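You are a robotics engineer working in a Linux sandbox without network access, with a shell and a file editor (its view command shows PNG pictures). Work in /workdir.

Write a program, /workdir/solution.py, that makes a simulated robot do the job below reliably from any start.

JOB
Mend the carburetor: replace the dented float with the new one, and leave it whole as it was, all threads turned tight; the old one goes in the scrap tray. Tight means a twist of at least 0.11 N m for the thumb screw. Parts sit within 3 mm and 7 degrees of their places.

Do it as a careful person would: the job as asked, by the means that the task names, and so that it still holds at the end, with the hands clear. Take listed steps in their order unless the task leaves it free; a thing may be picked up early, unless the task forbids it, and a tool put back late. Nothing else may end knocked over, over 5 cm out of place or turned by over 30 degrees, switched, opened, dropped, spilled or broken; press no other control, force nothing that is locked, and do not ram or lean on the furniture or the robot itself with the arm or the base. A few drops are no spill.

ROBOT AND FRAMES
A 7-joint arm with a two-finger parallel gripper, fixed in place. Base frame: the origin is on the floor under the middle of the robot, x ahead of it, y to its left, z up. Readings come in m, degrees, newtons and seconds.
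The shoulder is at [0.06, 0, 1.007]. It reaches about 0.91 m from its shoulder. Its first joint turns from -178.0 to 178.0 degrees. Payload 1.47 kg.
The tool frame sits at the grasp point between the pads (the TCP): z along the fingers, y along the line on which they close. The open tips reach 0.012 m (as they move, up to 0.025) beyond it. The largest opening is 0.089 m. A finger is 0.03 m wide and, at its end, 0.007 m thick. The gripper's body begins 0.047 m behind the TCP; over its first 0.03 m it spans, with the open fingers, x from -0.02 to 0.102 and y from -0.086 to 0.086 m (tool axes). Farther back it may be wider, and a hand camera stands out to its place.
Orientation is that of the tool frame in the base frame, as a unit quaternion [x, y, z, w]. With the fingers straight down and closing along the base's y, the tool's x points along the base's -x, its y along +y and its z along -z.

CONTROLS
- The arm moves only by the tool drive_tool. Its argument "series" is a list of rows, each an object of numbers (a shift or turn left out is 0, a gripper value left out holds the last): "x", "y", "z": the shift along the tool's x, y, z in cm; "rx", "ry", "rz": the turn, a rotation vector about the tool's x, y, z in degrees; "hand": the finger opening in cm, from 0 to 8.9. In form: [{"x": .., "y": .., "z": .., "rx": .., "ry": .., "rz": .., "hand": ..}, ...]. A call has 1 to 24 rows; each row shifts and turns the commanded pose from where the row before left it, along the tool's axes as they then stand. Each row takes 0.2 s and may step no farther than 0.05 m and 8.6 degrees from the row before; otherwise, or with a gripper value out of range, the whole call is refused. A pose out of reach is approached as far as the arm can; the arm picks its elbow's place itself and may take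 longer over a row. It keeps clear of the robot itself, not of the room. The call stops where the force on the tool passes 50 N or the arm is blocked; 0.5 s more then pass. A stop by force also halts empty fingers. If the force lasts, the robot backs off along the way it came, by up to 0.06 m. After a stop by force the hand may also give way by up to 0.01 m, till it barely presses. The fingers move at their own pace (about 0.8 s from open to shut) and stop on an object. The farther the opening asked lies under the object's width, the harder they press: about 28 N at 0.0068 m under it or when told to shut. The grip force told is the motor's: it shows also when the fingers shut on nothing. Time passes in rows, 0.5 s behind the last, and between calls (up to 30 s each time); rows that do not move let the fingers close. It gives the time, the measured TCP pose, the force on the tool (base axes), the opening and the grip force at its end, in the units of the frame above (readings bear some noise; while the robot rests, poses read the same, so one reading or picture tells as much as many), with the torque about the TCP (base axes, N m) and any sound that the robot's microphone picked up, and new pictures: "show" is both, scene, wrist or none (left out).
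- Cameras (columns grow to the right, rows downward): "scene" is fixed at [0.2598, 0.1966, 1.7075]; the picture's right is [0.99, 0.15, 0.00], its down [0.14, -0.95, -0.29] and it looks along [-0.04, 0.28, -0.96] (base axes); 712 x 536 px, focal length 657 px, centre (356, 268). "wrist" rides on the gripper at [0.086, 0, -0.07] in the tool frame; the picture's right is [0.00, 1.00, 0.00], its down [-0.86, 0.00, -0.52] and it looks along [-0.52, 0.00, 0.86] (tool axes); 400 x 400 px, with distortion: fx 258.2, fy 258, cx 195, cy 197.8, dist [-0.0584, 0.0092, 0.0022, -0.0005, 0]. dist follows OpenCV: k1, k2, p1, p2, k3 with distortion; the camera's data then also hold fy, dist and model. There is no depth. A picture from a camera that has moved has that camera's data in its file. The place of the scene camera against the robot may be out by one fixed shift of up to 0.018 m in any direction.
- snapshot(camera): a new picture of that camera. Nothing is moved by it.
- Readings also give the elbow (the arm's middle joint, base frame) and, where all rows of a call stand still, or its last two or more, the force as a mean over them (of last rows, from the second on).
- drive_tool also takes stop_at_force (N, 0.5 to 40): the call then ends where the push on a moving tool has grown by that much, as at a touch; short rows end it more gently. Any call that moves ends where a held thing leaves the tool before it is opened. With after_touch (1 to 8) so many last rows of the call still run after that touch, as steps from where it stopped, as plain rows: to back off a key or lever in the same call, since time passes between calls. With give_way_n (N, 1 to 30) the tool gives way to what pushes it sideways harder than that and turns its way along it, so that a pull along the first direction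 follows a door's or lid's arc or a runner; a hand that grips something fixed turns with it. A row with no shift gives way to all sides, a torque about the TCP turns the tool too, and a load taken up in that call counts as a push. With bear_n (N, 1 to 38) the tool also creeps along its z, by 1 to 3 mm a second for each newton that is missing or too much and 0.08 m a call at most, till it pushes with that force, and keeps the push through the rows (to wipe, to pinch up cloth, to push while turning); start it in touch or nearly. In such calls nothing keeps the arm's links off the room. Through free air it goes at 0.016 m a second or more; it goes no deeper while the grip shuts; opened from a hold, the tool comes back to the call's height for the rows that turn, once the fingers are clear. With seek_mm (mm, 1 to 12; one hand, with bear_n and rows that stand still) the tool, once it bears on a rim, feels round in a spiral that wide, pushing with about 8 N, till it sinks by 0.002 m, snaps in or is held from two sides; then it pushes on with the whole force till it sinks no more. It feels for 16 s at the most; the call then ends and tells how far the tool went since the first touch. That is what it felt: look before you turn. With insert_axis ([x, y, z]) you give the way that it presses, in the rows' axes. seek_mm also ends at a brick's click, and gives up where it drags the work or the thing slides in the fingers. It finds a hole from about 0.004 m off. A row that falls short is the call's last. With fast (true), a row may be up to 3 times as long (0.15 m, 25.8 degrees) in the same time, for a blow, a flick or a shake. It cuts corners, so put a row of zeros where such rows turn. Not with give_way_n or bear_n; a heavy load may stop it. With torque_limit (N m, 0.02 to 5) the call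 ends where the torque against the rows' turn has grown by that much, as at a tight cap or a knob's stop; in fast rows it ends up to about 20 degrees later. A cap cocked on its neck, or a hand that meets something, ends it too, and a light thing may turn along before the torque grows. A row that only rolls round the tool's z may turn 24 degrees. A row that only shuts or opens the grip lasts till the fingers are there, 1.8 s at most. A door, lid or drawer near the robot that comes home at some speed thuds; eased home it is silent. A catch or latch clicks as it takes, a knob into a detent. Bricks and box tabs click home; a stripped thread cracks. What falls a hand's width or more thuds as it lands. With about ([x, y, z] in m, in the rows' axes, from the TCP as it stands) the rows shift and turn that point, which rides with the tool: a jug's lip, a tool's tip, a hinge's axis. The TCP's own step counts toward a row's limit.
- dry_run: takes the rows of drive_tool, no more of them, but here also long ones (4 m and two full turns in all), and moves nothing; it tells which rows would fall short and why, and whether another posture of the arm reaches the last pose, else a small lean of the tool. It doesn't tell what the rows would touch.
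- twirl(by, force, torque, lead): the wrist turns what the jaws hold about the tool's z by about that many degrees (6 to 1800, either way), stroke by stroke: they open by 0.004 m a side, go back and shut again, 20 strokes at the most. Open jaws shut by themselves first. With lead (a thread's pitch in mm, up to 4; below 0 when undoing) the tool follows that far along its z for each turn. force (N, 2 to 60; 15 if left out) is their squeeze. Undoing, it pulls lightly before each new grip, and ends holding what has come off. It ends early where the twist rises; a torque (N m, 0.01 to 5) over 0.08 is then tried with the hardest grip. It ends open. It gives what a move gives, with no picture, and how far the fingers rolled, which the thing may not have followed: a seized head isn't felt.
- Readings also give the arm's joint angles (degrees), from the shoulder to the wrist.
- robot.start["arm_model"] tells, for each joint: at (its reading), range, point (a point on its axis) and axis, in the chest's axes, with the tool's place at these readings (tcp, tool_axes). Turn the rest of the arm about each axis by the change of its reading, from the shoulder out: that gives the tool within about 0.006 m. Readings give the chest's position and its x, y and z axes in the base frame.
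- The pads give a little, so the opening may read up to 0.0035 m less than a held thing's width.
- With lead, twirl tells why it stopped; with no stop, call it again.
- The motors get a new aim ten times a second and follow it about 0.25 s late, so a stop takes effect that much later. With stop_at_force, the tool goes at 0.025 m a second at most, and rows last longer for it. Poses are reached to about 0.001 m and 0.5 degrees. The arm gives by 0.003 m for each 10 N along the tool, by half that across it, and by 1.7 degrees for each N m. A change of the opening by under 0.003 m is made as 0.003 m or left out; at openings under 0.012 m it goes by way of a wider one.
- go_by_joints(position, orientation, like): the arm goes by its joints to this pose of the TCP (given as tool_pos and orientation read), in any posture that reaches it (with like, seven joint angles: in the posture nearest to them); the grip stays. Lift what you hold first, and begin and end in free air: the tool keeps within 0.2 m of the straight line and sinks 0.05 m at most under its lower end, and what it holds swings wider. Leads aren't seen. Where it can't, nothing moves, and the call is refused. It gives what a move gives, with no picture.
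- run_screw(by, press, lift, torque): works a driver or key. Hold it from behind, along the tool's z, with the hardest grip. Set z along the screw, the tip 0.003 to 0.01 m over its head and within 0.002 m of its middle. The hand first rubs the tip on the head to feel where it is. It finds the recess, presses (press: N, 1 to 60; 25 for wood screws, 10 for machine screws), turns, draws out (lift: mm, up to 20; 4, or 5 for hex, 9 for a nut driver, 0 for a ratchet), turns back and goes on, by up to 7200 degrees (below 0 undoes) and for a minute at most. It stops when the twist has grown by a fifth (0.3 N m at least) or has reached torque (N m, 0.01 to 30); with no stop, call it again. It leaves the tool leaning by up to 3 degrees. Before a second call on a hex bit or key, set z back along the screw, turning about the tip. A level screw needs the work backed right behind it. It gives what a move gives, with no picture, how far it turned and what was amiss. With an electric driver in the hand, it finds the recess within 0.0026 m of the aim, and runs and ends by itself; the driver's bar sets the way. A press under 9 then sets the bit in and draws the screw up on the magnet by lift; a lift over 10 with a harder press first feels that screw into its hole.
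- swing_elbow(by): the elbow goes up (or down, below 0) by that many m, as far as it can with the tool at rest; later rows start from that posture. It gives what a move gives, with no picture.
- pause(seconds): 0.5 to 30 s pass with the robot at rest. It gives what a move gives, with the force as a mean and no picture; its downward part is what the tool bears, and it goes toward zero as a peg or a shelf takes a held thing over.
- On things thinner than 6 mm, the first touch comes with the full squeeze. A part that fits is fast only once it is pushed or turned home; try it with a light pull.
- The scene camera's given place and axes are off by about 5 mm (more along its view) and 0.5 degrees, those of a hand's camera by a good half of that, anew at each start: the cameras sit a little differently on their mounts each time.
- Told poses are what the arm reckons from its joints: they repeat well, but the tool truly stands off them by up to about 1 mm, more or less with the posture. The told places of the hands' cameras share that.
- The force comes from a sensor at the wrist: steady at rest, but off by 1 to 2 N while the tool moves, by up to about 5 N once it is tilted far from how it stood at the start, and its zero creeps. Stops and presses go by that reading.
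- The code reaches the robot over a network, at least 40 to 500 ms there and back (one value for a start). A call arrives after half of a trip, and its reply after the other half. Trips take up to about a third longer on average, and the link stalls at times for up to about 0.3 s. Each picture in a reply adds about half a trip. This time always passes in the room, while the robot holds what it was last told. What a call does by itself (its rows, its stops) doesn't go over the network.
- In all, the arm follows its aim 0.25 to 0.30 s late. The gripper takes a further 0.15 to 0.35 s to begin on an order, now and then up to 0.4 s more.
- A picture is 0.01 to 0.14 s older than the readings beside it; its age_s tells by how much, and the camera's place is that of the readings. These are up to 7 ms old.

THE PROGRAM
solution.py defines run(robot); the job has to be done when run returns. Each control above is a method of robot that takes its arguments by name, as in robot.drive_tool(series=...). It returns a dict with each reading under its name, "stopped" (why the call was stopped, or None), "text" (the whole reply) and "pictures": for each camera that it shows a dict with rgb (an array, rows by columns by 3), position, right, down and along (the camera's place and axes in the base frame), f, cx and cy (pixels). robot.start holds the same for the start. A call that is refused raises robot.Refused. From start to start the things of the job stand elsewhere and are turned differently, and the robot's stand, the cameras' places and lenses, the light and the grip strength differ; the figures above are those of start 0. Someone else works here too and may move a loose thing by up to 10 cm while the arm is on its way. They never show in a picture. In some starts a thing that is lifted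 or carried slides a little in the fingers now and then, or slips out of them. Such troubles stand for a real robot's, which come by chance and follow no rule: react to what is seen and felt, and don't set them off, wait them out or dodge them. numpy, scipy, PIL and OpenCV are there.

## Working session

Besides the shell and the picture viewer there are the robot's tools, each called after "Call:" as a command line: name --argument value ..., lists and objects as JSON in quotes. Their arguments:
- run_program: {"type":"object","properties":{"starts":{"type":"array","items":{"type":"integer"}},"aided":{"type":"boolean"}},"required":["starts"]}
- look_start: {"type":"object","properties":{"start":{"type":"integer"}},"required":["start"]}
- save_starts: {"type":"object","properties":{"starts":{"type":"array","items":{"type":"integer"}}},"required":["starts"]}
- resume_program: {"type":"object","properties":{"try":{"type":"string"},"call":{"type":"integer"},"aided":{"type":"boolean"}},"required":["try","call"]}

Start 0 reads:
clock: 0.0
tool_pos: [-0.0367, 0.355, 1.1351]
orientation: [0.001, 1.0, 0.0, 0.0]
contact_force: [-0.1, 0.1, 0.1]
ft_torque: [-0.02, -0.01, 0.0]
grip_width: 0.0888
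grip_force: 0.0
joint angles: [105.0, -19.8, 0.2, 109.2, 0.0, 90.6, -74.7]
elbow: [0.073, -0.0479, 1.2999]
chest position: [0.0001, 0.0, 1.0069]
chest axes: [[1.0, 0.0, 0.0], [0.0, 1.0, 0.0], [0.0, 0.0, 1.0]]
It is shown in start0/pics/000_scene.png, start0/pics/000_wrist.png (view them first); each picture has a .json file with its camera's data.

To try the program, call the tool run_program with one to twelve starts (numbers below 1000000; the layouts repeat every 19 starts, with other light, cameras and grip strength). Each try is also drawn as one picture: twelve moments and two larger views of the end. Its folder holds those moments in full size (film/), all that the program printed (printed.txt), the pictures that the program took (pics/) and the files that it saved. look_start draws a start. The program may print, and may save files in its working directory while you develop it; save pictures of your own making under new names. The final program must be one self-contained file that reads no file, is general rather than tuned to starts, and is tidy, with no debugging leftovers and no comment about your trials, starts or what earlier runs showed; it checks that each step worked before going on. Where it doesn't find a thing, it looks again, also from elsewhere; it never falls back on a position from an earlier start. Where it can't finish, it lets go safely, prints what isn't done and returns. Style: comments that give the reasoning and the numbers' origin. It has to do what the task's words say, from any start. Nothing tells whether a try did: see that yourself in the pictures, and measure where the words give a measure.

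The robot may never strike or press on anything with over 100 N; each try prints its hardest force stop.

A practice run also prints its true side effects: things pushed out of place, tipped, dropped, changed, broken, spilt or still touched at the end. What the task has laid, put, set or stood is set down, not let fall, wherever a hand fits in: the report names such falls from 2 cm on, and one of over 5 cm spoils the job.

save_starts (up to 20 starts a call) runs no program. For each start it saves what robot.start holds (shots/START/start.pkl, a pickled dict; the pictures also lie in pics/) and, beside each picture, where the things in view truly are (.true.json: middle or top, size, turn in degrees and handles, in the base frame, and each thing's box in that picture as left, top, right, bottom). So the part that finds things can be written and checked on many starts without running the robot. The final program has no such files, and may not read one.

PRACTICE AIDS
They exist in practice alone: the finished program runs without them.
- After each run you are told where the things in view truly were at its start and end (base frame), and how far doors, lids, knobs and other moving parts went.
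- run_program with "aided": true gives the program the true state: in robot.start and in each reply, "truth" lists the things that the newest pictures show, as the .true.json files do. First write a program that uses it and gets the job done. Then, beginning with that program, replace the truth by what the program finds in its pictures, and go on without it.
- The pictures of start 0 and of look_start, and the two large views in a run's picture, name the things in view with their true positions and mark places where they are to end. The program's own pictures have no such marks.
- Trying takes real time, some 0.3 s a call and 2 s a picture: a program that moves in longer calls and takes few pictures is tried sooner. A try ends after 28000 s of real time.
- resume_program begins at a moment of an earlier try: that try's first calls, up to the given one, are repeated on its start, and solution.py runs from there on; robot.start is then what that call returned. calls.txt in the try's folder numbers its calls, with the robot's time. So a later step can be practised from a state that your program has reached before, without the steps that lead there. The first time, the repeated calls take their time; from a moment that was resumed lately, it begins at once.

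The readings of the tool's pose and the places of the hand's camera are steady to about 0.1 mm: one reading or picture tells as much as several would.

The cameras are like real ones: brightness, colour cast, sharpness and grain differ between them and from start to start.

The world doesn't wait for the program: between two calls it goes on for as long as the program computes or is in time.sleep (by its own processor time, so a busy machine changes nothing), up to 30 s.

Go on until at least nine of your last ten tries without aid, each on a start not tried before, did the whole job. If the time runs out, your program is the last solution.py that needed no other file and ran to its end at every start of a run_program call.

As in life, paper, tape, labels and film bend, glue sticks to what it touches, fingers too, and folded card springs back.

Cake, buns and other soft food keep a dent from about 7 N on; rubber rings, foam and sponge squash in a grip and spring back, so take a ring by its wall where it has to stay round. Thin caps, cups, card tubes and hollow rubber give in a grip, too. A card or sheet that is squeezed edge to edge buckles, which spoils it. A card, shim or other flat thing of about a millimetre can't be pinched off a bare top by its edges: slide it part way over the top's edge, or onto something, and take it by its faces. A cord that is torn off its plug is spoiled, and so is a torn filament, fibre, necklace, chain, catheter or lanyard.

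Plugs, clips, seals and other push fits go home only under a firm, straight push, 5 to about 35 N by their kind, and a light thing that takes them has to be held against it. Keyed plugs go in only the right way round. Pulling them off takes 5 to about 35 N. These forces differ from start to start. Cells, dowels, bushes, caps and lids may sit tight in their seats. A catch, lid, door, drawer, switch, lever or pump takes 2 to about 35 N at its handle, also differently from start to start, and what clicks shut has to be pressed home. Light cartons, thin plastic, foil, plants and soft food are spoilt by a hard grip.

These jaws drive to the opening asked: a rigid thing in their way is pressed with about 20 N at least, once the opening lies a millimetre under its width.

```bash
cd /workdir; ls -laR . | head -50; cat start0/pics/*.json; nproc; free -g; python3 -c "import cv2, scipy, numpy; print(cv2.__version__, scipy.__version__, numpy.__version__)"
```

```text
.:
total 16
drwxr-xr-x  4 agent agent 4096 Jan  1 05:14 .
drwxr-xr-x 22 root  root  4096 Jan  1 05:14 ..
drwxr-xr-x  2 agent agent 4096 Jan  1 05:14 pics
drwxr-xr-x  3 agent agent 4096 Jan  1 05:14 start0

./pics:
total 8
drwxr-xr-x 2 agent agent 4096 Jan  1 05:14 .
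drwxr-xr-x 4 agent agent 4096 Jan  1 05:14 ..

./start0:
total 12
drwxr-xr-x 3 agent agent 4096 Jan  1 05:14 .
drwxr-xr-x 4 agent agent 4096 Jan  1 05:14 ..
drwxr-xr-x 2 agent agent 4096 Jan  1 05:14 pics

./start0/pics:
total 728
drwxr-xr-x 2 agent agent   4096 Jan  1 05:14 .
drwxr-xr-x 3 agent agent   4096 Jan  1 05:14 ..
-rw-r--r-- 1 agent agent    196 Jan  1  1970 000_scene.json
-rw-r--r-- 1 agent agent 519665 Jan  1  1970 000_scene.png
-rw-r--r-- 1 agent agent    272 Jan  1  1970 000_wrist.json
-rw-r--r-- 1 agent agent 208733 Jan  1  1970 000_wrist.png
{"position": [0.2598, 0.1966, 1.7075], "right": [0.9894, 0.1454, 0.0], "down": [0.1393, -0.9478, -0.2868], "along": [-0.0417, 0.2837, -0.958], "f": 656.8, "cx": 356.0, "cy": 268.0, "age_s": 0.028}{"position": [-0.1237, 0.3542, 1.2044], "right": [0.0023, 1.0, 0.0009], "down": [0.856, -0.0024, 0.517], "along": [0.517, -0.0004, -0.856], "f": 258.2, "cx": 195.0, "cy": 197.8, "fy": 258.0, "dist": [-0.0584, 0.0092, 0.0022, -0.0005, 0], "model": "radial", "age_s": 0.029}2
               total        used        free      shared  buff/cache   available
Mem:               3           0           3           0           0           3
Swap:              0           0           0
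4.12.0 1.16.1 2.3.5
```

View /workdir/start0/pics/000_scene.png

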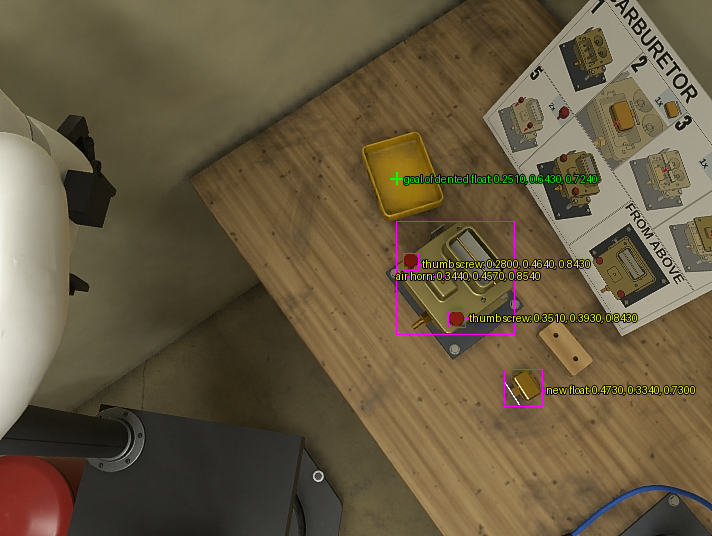

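View /workdir/start0/pics/000_wrist.png

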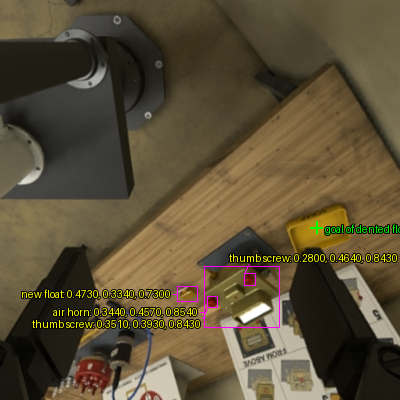

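Call:
save_starts --starts '[0,1,2,3,4,5,6,7,8,9,10,11,12,13,14,15,16,17,18]'

```text
shots/0: start.pkl, pics/000_scene.true.json, pics/000_wrist.true.json
shots/1: start.pkl, pics/000_scene.true.json, pics/000_wrist.true.json
shots/2: start.pkl, pics/000_scene.true.json, pics/000_wrist.true.json
shots/3: start.pkl, pics/000_scene.true.json, pics/000_wrist.true.json
shots/4: start.pkl, pics/000_scene.true.json, pics/000_wrist.true.json
shots/5: start.pkl, pics/000_scene.true.json, pics/000_wrist.true.json
shots/6: start.pkl, pics/000_scene.true.json, pics/000_wrist.true.json
shots/7: start.pkl, pics/000_scene.true.json, pics/000_wrist.true.json
shots/8: start.pkl, pics/000_scene.true.json, pics/000_wrist.true.json
shots/9: start.pkl, pics/000_scene.true.json, pics/000_wrist.true.json
shots/10: start.pkl, pics/000_scene.true.json, pics/000_wrist.true.json
shots/11: start.pkl, pics/000_scene.true.json, pics/000_wrist.true.json
shots/12: start.pkl, pics/000_scene.true.json, pics/000_wrist.true.json
shots/13: start.pkl, pics/000_scene.true.json, pics/000_wrist.true.json
shots/14: start.pkl, pics/000_scene.true.json, pics/000_wrist.true.json
shots/15: start.pkl, pics/000_scene.true.json, pics/000_wrist.true.json
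shots/16: start.pkl, pics/000_scene.true.json, pics/000_wrist.true.json
shots/17: start.pkl, pics/000_scene.true.json, pics/000_wrist.true.json
shots/18: start.pkl, pics/000_scene.true.json, pics/000_wrist.true.json
```

```bash
cd /workdir; ls -R shots/0; cat shots/0/pics/000_scene.true.json; echo; cat shots/1/pics/000_scene.true.json; python3 -c "
import pickle
d=pickle.load(open('shots/0/start.pkl','rb'))
for k,v in d.items():
    if k!='pictures': print(k, v)
for k,v in d['pictures'].items():
    print(k,{a:(b if a!='rgb' else b.shape) for a,b in v.items()})
"
```

```text
shots/0:
pics
start.pkl

shots/0/pics:
000_scene.json
000_scene.png
000_scene.true.json
000_wrist.json
000_wrist.png
000_wrist.true.json
{"time_s": 0.0, "things": [{"name": "new float", "centre": [0.473, 0.334, 0.73], "size": [0.042, 0.041, 0.021], "yaw": 129.0, "tilt": 0, "foot_top_z": [0.72, 0.741], "box": [504, 369, 542, 406]}, {"name": "air horn", "centre": [0.344, 0.457, 0.854], "size": [0.12, 0.12, 0.038], "yaw": -45.0, "tilt": 0, "foot_top_z": [0.835, 0.873], "box": [396, 221, 514, 334]}, {"name": "thumb screw", "centre": [0.28, 0.464, 0.843], "size": [0.02, 0.02, 0.033], "yaw": -45.0, "tilt": 0, "foot_top_z": [0.827, 0.86], "box": [403, 253, 418, 270]}, {"name": "thumb screw", "centre": [0.351, 0.393, 0.843], "size": [0.02, 0.02, 0.033], "yaw": -45.0, "tilt": 0, "foot_top_z": [0.827, 0.86], "box": [448, 311, 465, 327]}, {"name": "scrap", "top": [0.251, 0.643, 0.724], "size": [0.124, 0.094], "yaw": -64.0}]}
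{"time_s": 0.0, "things": [{"name": "new float", "centre": [0.496, -0.225, 0.73], "size": [0.042, 0.041, 0.021], "yaw": 178.0, "tilt": 0, "foot_top_z": [0.72, 0.741], "box": [443, 252, 469, 277]}, {"name": "air horn", "centre": [0.466, -0.07, 0.854], "size": [0.12, 0.12, 0.038], "yaw": -90.0, "tilt": 0, "foot_top_z": [0.835, 0.873], "box": [340, 262, 417, 304]}, {"name": "thumb screw", "centre": [0.426, -0.02, 0.843], "size": [0.02, 0.02, 0.033], "yaw": -90.0, "tilt": 0, "foot_top_z": [0.827, 0.86], "box": [343, 281, 356, 295]}, {"name": "thumb screw", "centre": [0.426, -0.12, 0.843], "size": [0.02, 0.02, 0.033], "yaw": -90.0, "tilt": 0, "foot_top_z": [0.827, 0.86], "box": [404, 274, 417, 288]}, {"name": "scrap", "top": [0.563, 0.122, 0.724], "size": [0.124, 0.094], "yaw": -90.0}, {"name": "screw block", "centre": [0.56, -0.24, 0.729], "size": [0.08, 0.04, 0.018], "yaw": -90.0, "tilt": 0, "foot_top_z": [0.72, 0.738], "box": [459, 229, 481, 243]}, {"name": "scrap tray", "centre": [0.563, 0.122, 0.734], "size": [0.13, 0.1, 0.028], "yaw": -90.0, "tilt": 0, "foot_top_z": [0.72, 0.748], "box": [226, 222, 302, 283]}, {"name": "leaflet", "centre": [0.765, -0.072, 0.853], "size": [0.42, 0.193, 0.265], "yaw": -87.0, "tilt": 0, "foot_top_z": [0.72, 0.985], "box": [223, 21, 470, 209]}]}stopped None
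text clock: 0.0
tool_pos: [-0.0367, 0.355, 1.1351]
orientation: [0.001, 1.0, 0.0, 0.0]
contact_force: [-0.1, 0.1, 0.1]
ft_torque: [-0.02, -0.01, 0.0]
grip_width: 0.0888
grip_force: 0.0
joint angles: [105.0, -19.8, 0.2, 109.2, 0.0, 90.6, -74.7]
elbow: [0.073, -0.0479, 1.2999]
chest position: [0.0001, 0.0, 1.0069]
chest axes: [[1.0, 0.0, 0.0], [0.0, 1.0, 0.0], [0.0, 0.0, 1.0]]
clock 0.0
tool_pos [-0.0367, 0.355, 1.1351]
orientation [0.001, 1.0, 0.0, 0.0]
contact_force [-0.1, 0.1, 0.1]
ft_torque [-0.02, -0.01, 0.0]
grip_width 0.0888
grip_force 0.0
joint angles [105.0, -19.8, 0.2, 109.2, 0.0, 90.6, -74.7]
elbow [0.073, -0.0479, 1.2999]
chest position [0.0001, 0.0, 1.0069]
chest axes [[1.0, 0.0, 0.0], [0.0, 1.0, 0.0], [0.0, 0.0, 1.0]]
arm_model {'at': [105.02, -19.83, 0.18, 109.19, 0.05, 90.6, -74.66], 'range': [[-175.0, 175.0], [-116.0, 118.0], [-175.0, 175.0], [-3.0, 181.0], [-175.0, 175.0], [-95.0, 178.0], [-175.0, 175.0]], 'point': [[0.06, 0.0, 0.0], [0.06, 0.0, 0.0], [0.0858, -0.096, 0.2756], [0.0728, -0.0483, 0.2934], [-0.0168, 0.2813, 0.3748], [-0.0168, 0.2813, 0.3748], [-0.0367, 0.3547, 0.2778]], 'axis': [[0.0, 0.0, 1.0], [-0.9658, -0.2592, 0.0], [0.0879, -0.3276, 0.9407], [-0.965, -0.2621, -0.0011], [-0.2621, 0.965, 0.0112], [-0.965, -0.2621, -0.0003], [0.0001, 0.0007, -1.0]], 'slides': [False, False, False, False, False, False, False], 'tcp': [-0.0367, 0.3548, 0.128], 'tool_axes': [[-1.0, 0.0025, -0.0001], [0.0025, 1.0, 0.0007], [0.0001, 0.0007, -1.0]]}
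scene {'position': array([0.2598, 0.1966, 1.7075]), 'right': array([0.9894, 0.1454, 0.    ]), 'down': array([ 0.1393, -0.9478, -0.2868]), 'along': array([-0.0417,  0.2837, -0.958 ]), 'f': 656.8, 'cx': 356.0, 'cy': 268.0, 'age_s': 0.028, 'rgb': (536, 712, 3)}
wrist {'position': array([-0.1237,  0.3542,  1.2044]), 'right': array([2.3e-03, 1.0e+00, 9.0e-04]), 'down': array([ 0.856 , -0.0024,  0.517 ]), 'along': array([ 5.17e-01, -4.00e-04, -8.56e-01]), 'f': 258.2, 'cx': 195.0, 'cy': 197.8, 'fy': 258.0, 'dist': array([-0.0584,  0.0092,  0.0022, -0.0005,  0.    ]), 'model': 'radial', 'age_s': 0.029, 'rgb': (400, 400, 3)}
```

```bash
cd /workdir; mkdir -p v; python3 -c "
import cv2, numpy as np
ims=[cv2.imread(f'shots/{i}/pics/000_scene.png') for i in range(19)]
print([i.shape for i in ims])
ims=[cv2.resize(i,(712,536)) for i in ims]+[np.zeros((536,712,3),np.uint8)]*5
for k in range(4):
    s=ims[k*6:k*6+6]
    cv2.imwrite(f'v/scenes{k}.png',np.vstack([np.hstack(s[:3]),np.hstack(s[3:])]))
"
```

```text
[(536, 712, 3), (536, 712, 3), (536, 712, 3), (536, 712, 3), (536, 712, 3), (536, 712, 3), (536, 712, 3), (536, 712, 3), (536, 712, 3), (536, 712, 3), (536, 712, 3), (536, 712, 3), (536, 712, 3), (536, 712, 3), (536, 712, 3), (536, 712, 3), (536, 712, 3), (536, 712, 3), (536, 712, 3)]
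```

View /workdir/v/scenes0.png

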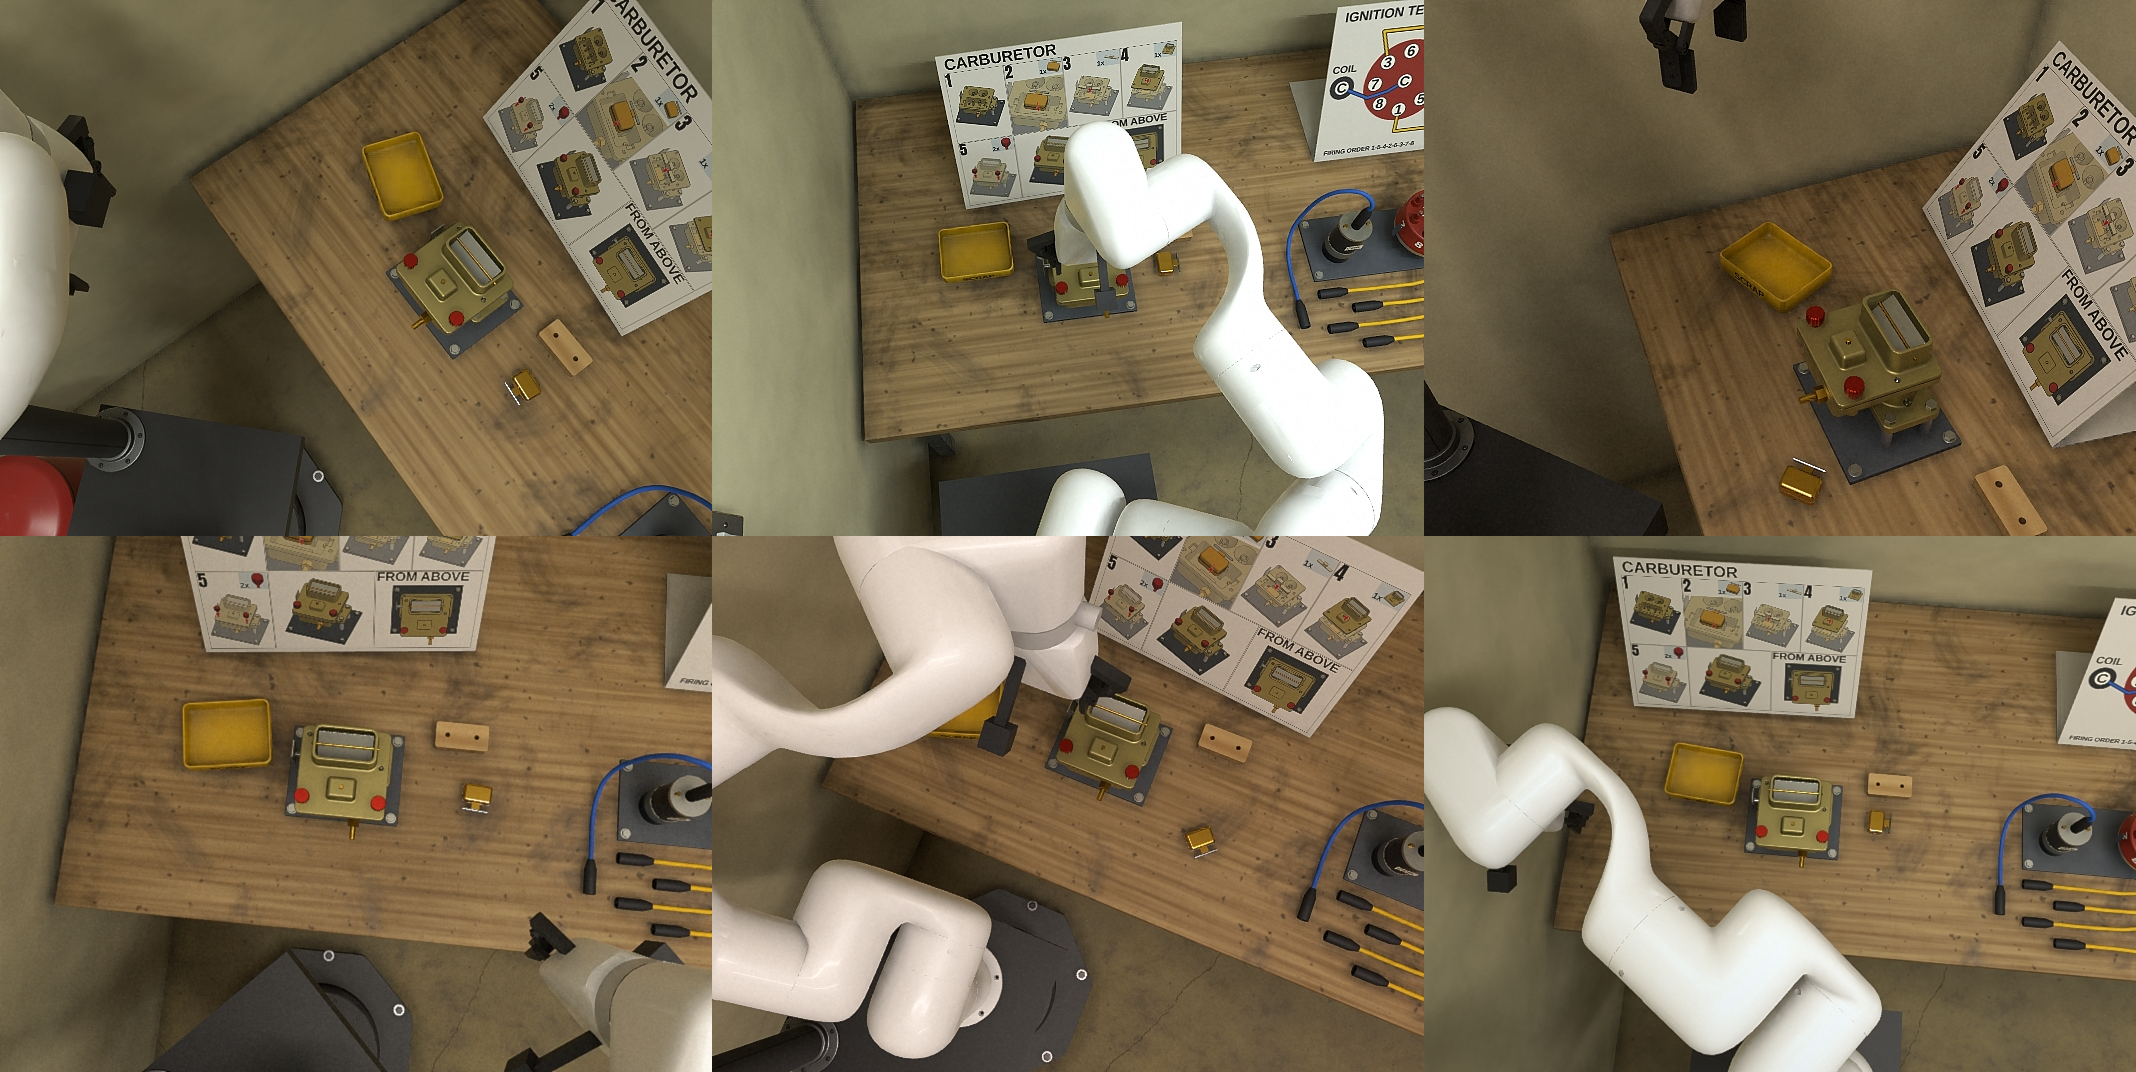

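View /workdir/v/scenes1.png

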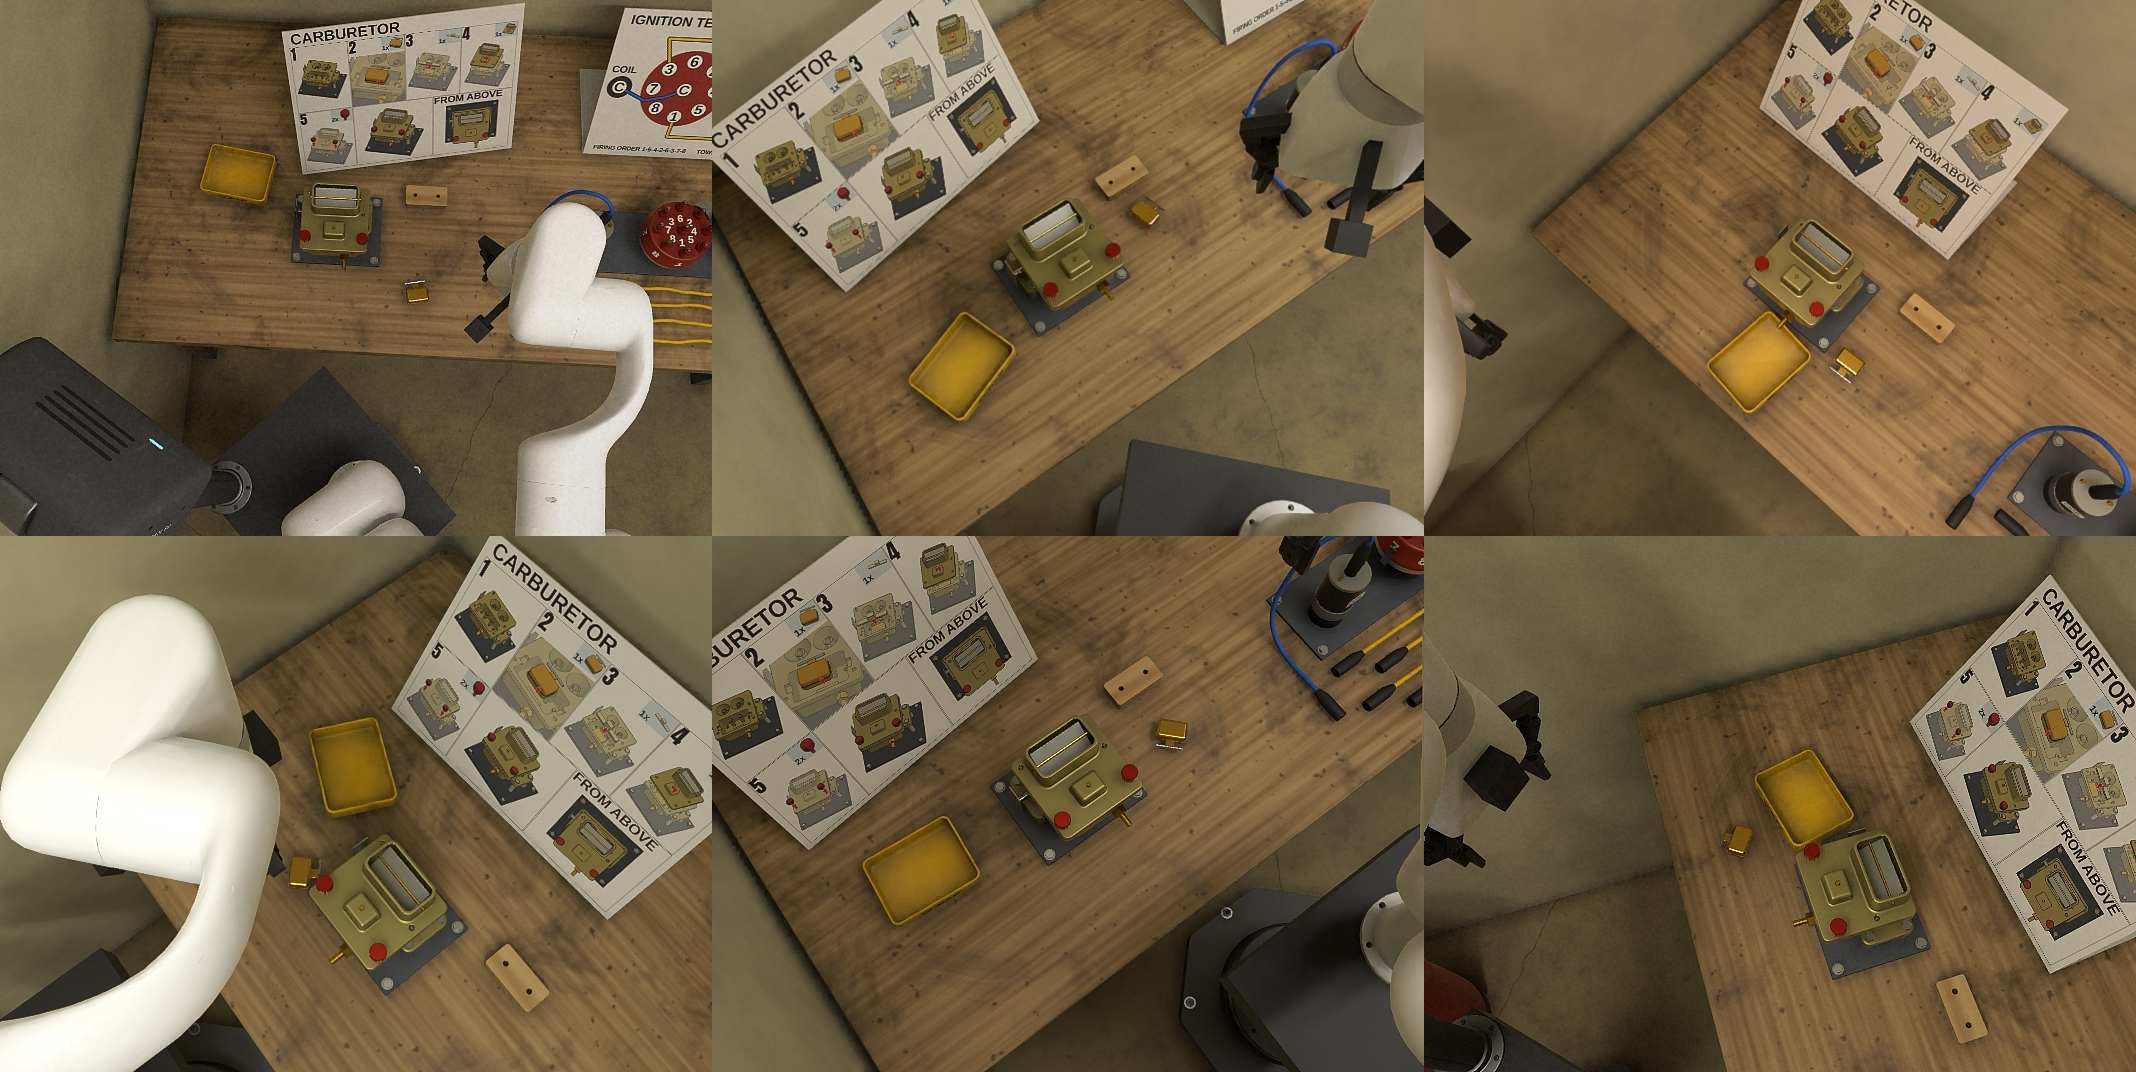

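View /workdir/v/scenes2.png

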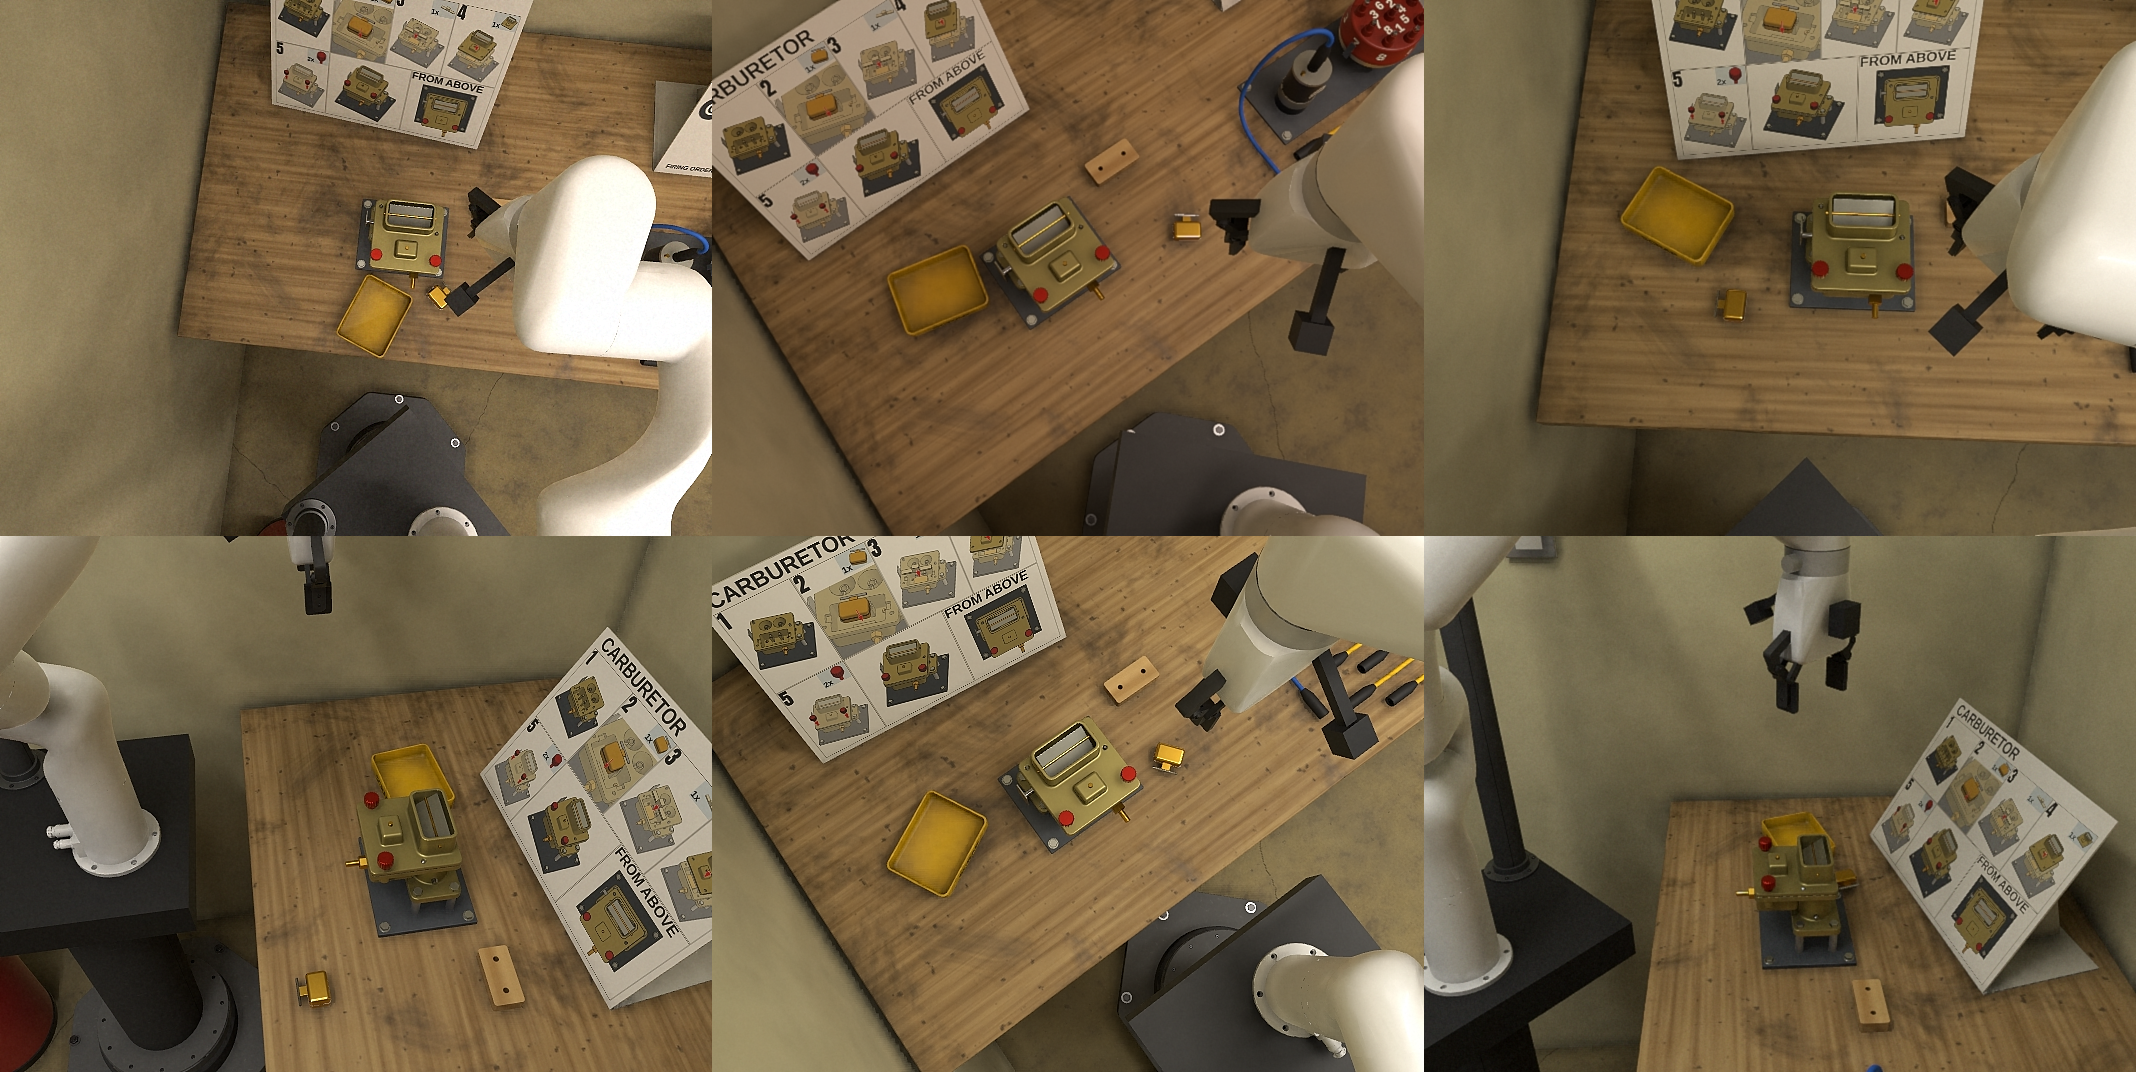

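```bash
cd /workdir; python3 -c "
import json,pickle,numpy as np
for i in range(19):
    d=pickle.load(open(f'shots/{i}/start.pkl','rb'))
    s=d['pictures']['scene']
    print(i,'tool',d['tool_pos'],d['orientation'],'chest',d['chest position'],'cam',s['position'],s['f'], d['joint angles'])
    T={}
    for c in ('scene','wrist'):
        for t in json.load(open(f'shots/{i}/pics/000_{c}.true.json'))['things']:
            T[(t['name'],tuple(t.get('centre',t.get('top'))))]=t
    h=[t for t in T.values() if t['name']=='air horn'][0]
    a=np.radians(h['yaw']);R=np.array([[np.cos(a),-np.sin(a)],[np.sin(a),np.cos(a)]])
    print('    horn',h['centre'],h['yaw'],h['size'])
    for t in T.values():
        if t['name'] in('air horn',): continue
        c=np.array(t.get('centre',t.get('top')))
        print('     ',t['name'],np.round(R.T@(c[:2]-h['centre'][:2]),3),c[2],(t['yaw']-h['yaw']+180)%360-180,t['size'] if i<2 else '')
"
```

```text
0 tool [-0.0367, 0.355, 1.1351] [0.001, 1.0, 0.0, 0.0] chest [0.0001, 0.0, 1.0069] cam [0.2598 0.1966 1.7075] 656.8 [105.0, -19.8, 0.2, 109.2, 0.0, 90.6, -74.7]
    horn [0.344, 0.457, 0.854] -45.0 [0.12, 0.12, 0.038]
      new float [0.178 0.004] 0.73 174.0 [0.042, 0.041, 0.021]
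      thumb screw [-0.05 -0.04] 0.843 0.0 [0.02, 0.02, 0.033]
      thumb screw [ 0.05 -0.04] 0.843 0.0 [0.02, 0.02, 0.033]
      scrap [-0.197  0.066] 0.724 -19.0 [0.124, 0.094]
1 tool [0.3875, -0.0588, 1.0526] [0.0, 1.0, 0.0, 0.0] chest [0.0, 0.0, 1.0071] cam [-0.0042  0.0402  1.9782] 736.3 [62.6, -52.3, -47.1, 126.8, -35.5, 93.7, -153.4]
    horn [0.466, -0.07, 0.854] -90.0 [0.12, 0.12, 0.038]
      new float [0.155 0.03 ] 0.73 -92.0 [0.042, 0.041, 0.021]
      thumb screw [-0.05 -0.04] 0.843 0.0 [0.02, 0.02, 0.033]
      thumb screw [ 0.05 -0.04] 0.843 0.0 [0.02, 0.02, 0.033]
      scrap [-0.192  0.097] 0.724 0.0 [0.124, 0.094]
      screw block [0.17  0.094] 0.729 0.0 [0.08, 0.04, 0.018]
      scrap tray [-0.192  0.097] 0.734 0.0 [0.13, 0.1, 0.028]
      leaflet [0.002 0.299] 0.853 3.0 [0.42, 0.193, 0.265]
2 tool [0.1148, 0.4609, 1.1246] [0.0, 1.0, 0.0, 0.0] chest [0.0001, 0.0001, 1.0068] cam [ 0.4287 -0.0628  1.4611] 736.3 [82.4, -1.7, 0.8, 92.9, 0.0, 88.8, -96.7]
    horn [0.308, 0.421, 0.854] -45.0 [0.12, 0.12, 0.038]
      new float [ 0.066 -0.098] 0.73 45.0 
      thumb screw [-0.05  -0.039] 0.843 0.0 
      thumb screw [ 0.049 -0.04 ] 0.843 0.0 
      scrap [-0.246 -0.013] 0.724 24.0 
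      scrap tray [-0.246 -0.013] 0.734 24.0 
3 tool [0.3915, 0.0149, 1.0597] [0.0, 1.0, 0.0, -0.001] chest [0.0, 0.0, 1.007] cam [0.2721 0.1965 1.6849] 649.8 [82.8, -58.3, -47.9, 124.9, -39.8, 99.6, -135.3]
    horn [0.379, 0.351, 0.854] -45.0 [0.12, 0.12, 0.038]
      new float [0.199 0.001] 0.73 176.0 
      thumb screw [-0.05 -0.04] 0.843 0.0 
      thumb screw [ 0.05 -0.04] 0.843 0.0 
      scrap [-0.182  0.061] 0.724 9.0 
      lead boot [ 0.375 -0.098] 0.729 -1.0 
      lead boot [0.47  0.016] 0.865 0.0 Traceback (most recent call last):
  File "<string>", line 17, in <module>
    print('     ',t['name'],np.round(R.T@(c[:2]-h['centre'][:2]),3),c[2],(t['yaw']-h['yaw']+180)%360-180,t['size'] if i<2 else '')
                                                                          ~^^^^^^^
KeyError: 'yaw'
```

```bash
cd /workdir; python3 -c "
import json,pickle,numpy as np
for i in range(19):
    d=pickle.load(open(f'shots/{i}/start.pkl','rb'))
    s=d['pictures']['scene']
    print(i,'tool',d['tool_pos'],'cam',s['position'],s['f'], d['joint angles'])
    T={}
    for c in ('scene','wrist'):
        for t in json.load(open(f'shots/{i}/pics/000_{c}.true.json'))['things']:
            T[(t['name'],tuple(t.get('centre',t.get('top',[]))))]=t
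    h=[t for t in T.values() if t['name']=='air horn'][0]
    a=np.radians(h['yaw']);R=np.array([[np.cos(a),-np.sin(a)],[np.sin(a),np.cos(a)]])
    print('    horn',h['centre'],h['yaw'])
    for t in T.values():
        if t['name'] in('air horn','thumb screw','scrap tray') or 'yaw' not in t or 'lead' in t['name']: continue
        c=np.array(t.get('centre',t.get('top')))
        print('     ',t['name'],np.round(R.T@(c[:2]-h['centre'][:2]),3),c[2],(t['yaw']-h['yaw']+180)%360-180,t['size'] if t['name'] not in ('new float','scrap') else '')
"
python3 -c "
import cv2
a=cv2.imread('shots/4/pics/000_scene.png')[0:200,370:712]
b=cv2.imread('shots/7/pics/000_scene.png')[0:300,0:340]
cv2.imwrite('v/leaf4.png',cv2.resize(a,None,fx=4,fy=4,interpolation=cv2.INTER_CUBIC))
cv2.imwrite('v/leaf7.png',cv2.resize(b,None,fx=4,fy=4,interpolation=cv2.INTER_CUBIC))
"
```

```text
0 tool [-0.0367, 0.355, 1.1351] cam [0.2598 0.1966 1.7075] 656.8 [105.0, -19.8, 0.2, 109.2, 0.0, 90.6, -74.7]
    horn [0.344, 0.457, 0.854] -45.0
      new float [0.178 0.004] 0.73 174.0 
      scrap [-0.197  0.066] 0.724 -19.0 
1 tool [0.3875, -0.0588, 1.0526] cam [-0.0042  0.0402  1.9782] 736.3 [62.6, -52.3, -47.1, 126.8, -35.5, 93.7, -153.4]
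    horn [0.466, -0.07, 0.854] -90.0
      new float [0.155 0.03 ] 0.73 -92.0 
      scrap [-0.192  0.097] 0.724 0.0 
      screw block [0.17  0.094] 0.729 0.0 [0.08, 0.04, 0.018]
      leaflet [0.002 0.299] 0.853 3.0 [0.42, 0.193, 0.265]
2 tool [0.1148, 0.4609, 1.1246] cam [ 0.4287 -0.0628  1.4611] 736.3 [82.4, -1.7, 0.8, 92.9, 0.0, 88.8, -96.7]
    horn [0.308, 0.421, 0.854] -45.0
      new float [ 0.066 -0.098] 0.73 45.0 
      scrap [-0.246 -0.013] 0.724 24.0 
3 tool [0.3915, 0.0149, 1.0597] cam [0.2721 0.1965 1.6849] 649.8 [82.8, -58.3, -47.9, 124.9, -39.8, 99.6, -135.3]
    horn [0.379, 0.351, 0.854] -45.0
      new float [0.199 0.001] 0.73 176.0 
      scrap [-0.182  0.061] 0.724 9.0 
4 tool [0.4098, -0.0044, 1.1192] cam [ 0.2051 -0.1187  1.7213] 640.5 [-87.6, -53.8, 47.6, 111.5, 38.4, 106.8, 138.3]
    horn [0.466, -0.07, 0.854] -90.0
      new float [ 0.19  -0.071] 0.73 -138.0 
      scrap [-0.248 -0.012] 0.724 19.0 
5 tool [0.358, 0.3965, 1.1301] cam [0.159  0.0769 2.0268] 736.3 [53.0, 5.2, 0.1, 84.0, -0.1, 90.9, -126.8]
    horn [0.466, 0.08, 0.854] -90.0
      new float [0.155 0.023] 0.73 -92.0 
      scrap [-0.171  0.085] 0.724 -5.0 
6 tool [0.4026, 0.0612, 1.0768] cam [0.0716 0.0277 2.0694] 736.3 [82.5, -46.6, -47.3, 120.9, -32.3, 94.1, -136.6]
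    horn [0.344, 0.386, 0.854] -45.0
      new float [ 0.156 -0.1  ] 0.73 11.0 
      scrap [-0.199  0.119] 0.724 -9.0 
7 tool [0.3757, 0.1101, 1.1228] cam [0.0645 0.2637 1.6277] 639.5 [68.4, -34.3, -33.1, 115.8, -18.0, 93.7, -141.2]
    horn [0.379, 0.351, 0.854] -45.0
      new float [0.168 0.021] 0.73 -75.0 
      scrap [-0.199 -0.03 ] 0.724 20.0 
8 tool [0.2848, 0.4313, 1.149] cam [0.3472 0.1174 1.7058] 650.3 [62.6, 4.2, -0.2, 81.9, 0.1, 93.9, -117.6]
    horn [0.616, 0.28, 0.854] -90.0
      new float [ 0.123 -0.044] 0.73 -177.0 
      scrap [ 0.021 -0.129] 0.724 83.0 
9 tool [0.3698, 0.1287, 1.0746] cam [ 0.3241 -0.1051  1.6904] 736.3 [66.9, -34.7, -32.2, 124.8, -17.8, 85.7, -139.1]
    horn [0.466, 0.03, 0.854] -90.0
      new float [-0.107 -0.037] 0.73 -43.0 
      scrap [-0.189  0.107] 0.724 -25.0 
10 tool [0.4336, -0.0289, 1.1454] cam [0.2256 0.3981 1.6974] 727.0 [-89.0, -43.1, 51.0, 103.3, 33.1, 104.4, 142.3]
    horn [0.466, 0.23, 0.854] -90.0
      new float [ 0.163 -0.002] 0.73 134.0 
      scrap [-0.224  0.04 ] 0.724 -5.0 
      screw block [0.17  0.094] 0.729 0.0 [0.08, 0.04, 0.018]
11 tool [-0.0555, 0.3897, 1.1025] cam [0.298  0.2866 1.67  ] 706.7 [105.6, -13.6, 0.8, 109.0, 0.2, 84.6, -73.6]
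    horn [0.238, 0.563, 0.854] -45.0
      new float [-0.143 -0.12 ] 0.73 145.0 
      scrap [-0.173 -0.009] 0.724 12.0 
12 tool [0.3708, 0.337, 1.0894] cam [0.1542 0.3703 1.7464] 534.9 [46.6, -3.7, 0.7, 101.0, 0.0, 82.9, -132.8]
    horn [0.344, 0.457, 0.854] -45.0
      new float [ 0.083 -0.085] 0.73 -43.0 
      scrap [-0.039 -0.138] 0.724 -112.0 
      screw block [0.17  0.093] 0.729 0.0 [0.08, 0.04, 0.018]
13 tool [0.3508, 0.1206, 1.1405] cam [0.1726 0.2877 1.7367] 680.1 [68.9, -36.3, -29.3, 115.0, -17.0, 97.2, -137.8]
    horn [0.379, 0.351, 0.854] -45.0
      new float [ 0.203 -0.059] 0.73 -35.0 
      scrap [-0.163  0.076] 0.724 -12.0 
14 tool [0.3526, 0.193, 1.1103] cam [0.093  0.1712 1.6771] 730.4 [27.4, -24.1, 4.6, 116.7, 1.9, 87.4, -148.5]
    horn [0.379, 0.351, 0.854] -45.0
      new float [-0.164 -0.054] 0.73 86.0 
      scrap [-0.244  0.071] 0.724 -27.0 
      screw block [0.17  0.094] 0.729 0.0 [0.08, 0.04, 0.018]
15 tool [0.3773, 0.1046, 1.0783] cam [ 0.2976 -0.644   1.5373] 665.1 [68.8, -37.3, -35.7, 124.1, -20.6, 87.7, -140.2]
    horn [0.466, -0.12, 0.854] -90.0
      new float [ 0.15  -0.148] 0.73 -178.0 
      scrap [-0.177  0.051] 0.724 8.0 
16 tool [0.3903, -0.0385, 1.1455] cam [0.3068 0.2179 1.7068] 674.2 [69.5, -46.3, -42.8, 109.8, -30.6, 105.4, -152.1]
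    horn [0.466, 0.08, 0.854] -90.0
      new float [ 0.139 -0.038] 0.73 128.0 
      scrap [-0.21   0.057] 0.724 27.0 
17 tool [0.3696, 0.3858, 1.1307] cam [ 0.9184 -0.3034  1.4875] 736.3 [51.1, 4.8, 0.1, 84.3, 0.0, 90.8, -128.7]
    horn [0.344, 0.386, 0.854] -45.0
      new float [-0.11   0.097] 0.73 -74.0 
      screw block [0.17  0.093] 0.729 0.0 [0.08, 0.04, 0.018]
      leaflet [-0.074  0.305] 0.853 13.0 [0.42, 0.193, 0.265]
18 tool [0.136, 0.433, 1.1195] cam [ 0.1779 -0.2146  1.3496] 736.3 [79.5, -6.8, 0.5, 99.3, 0.0, 87.3, -99.9]
    horn [0.344, 0.457, 0.854] -45.0
      new float [ 0.164 -0.014] 0.73 -91.0 
      scrap [-0.2   -0.015] 0.724 -113.0 
```

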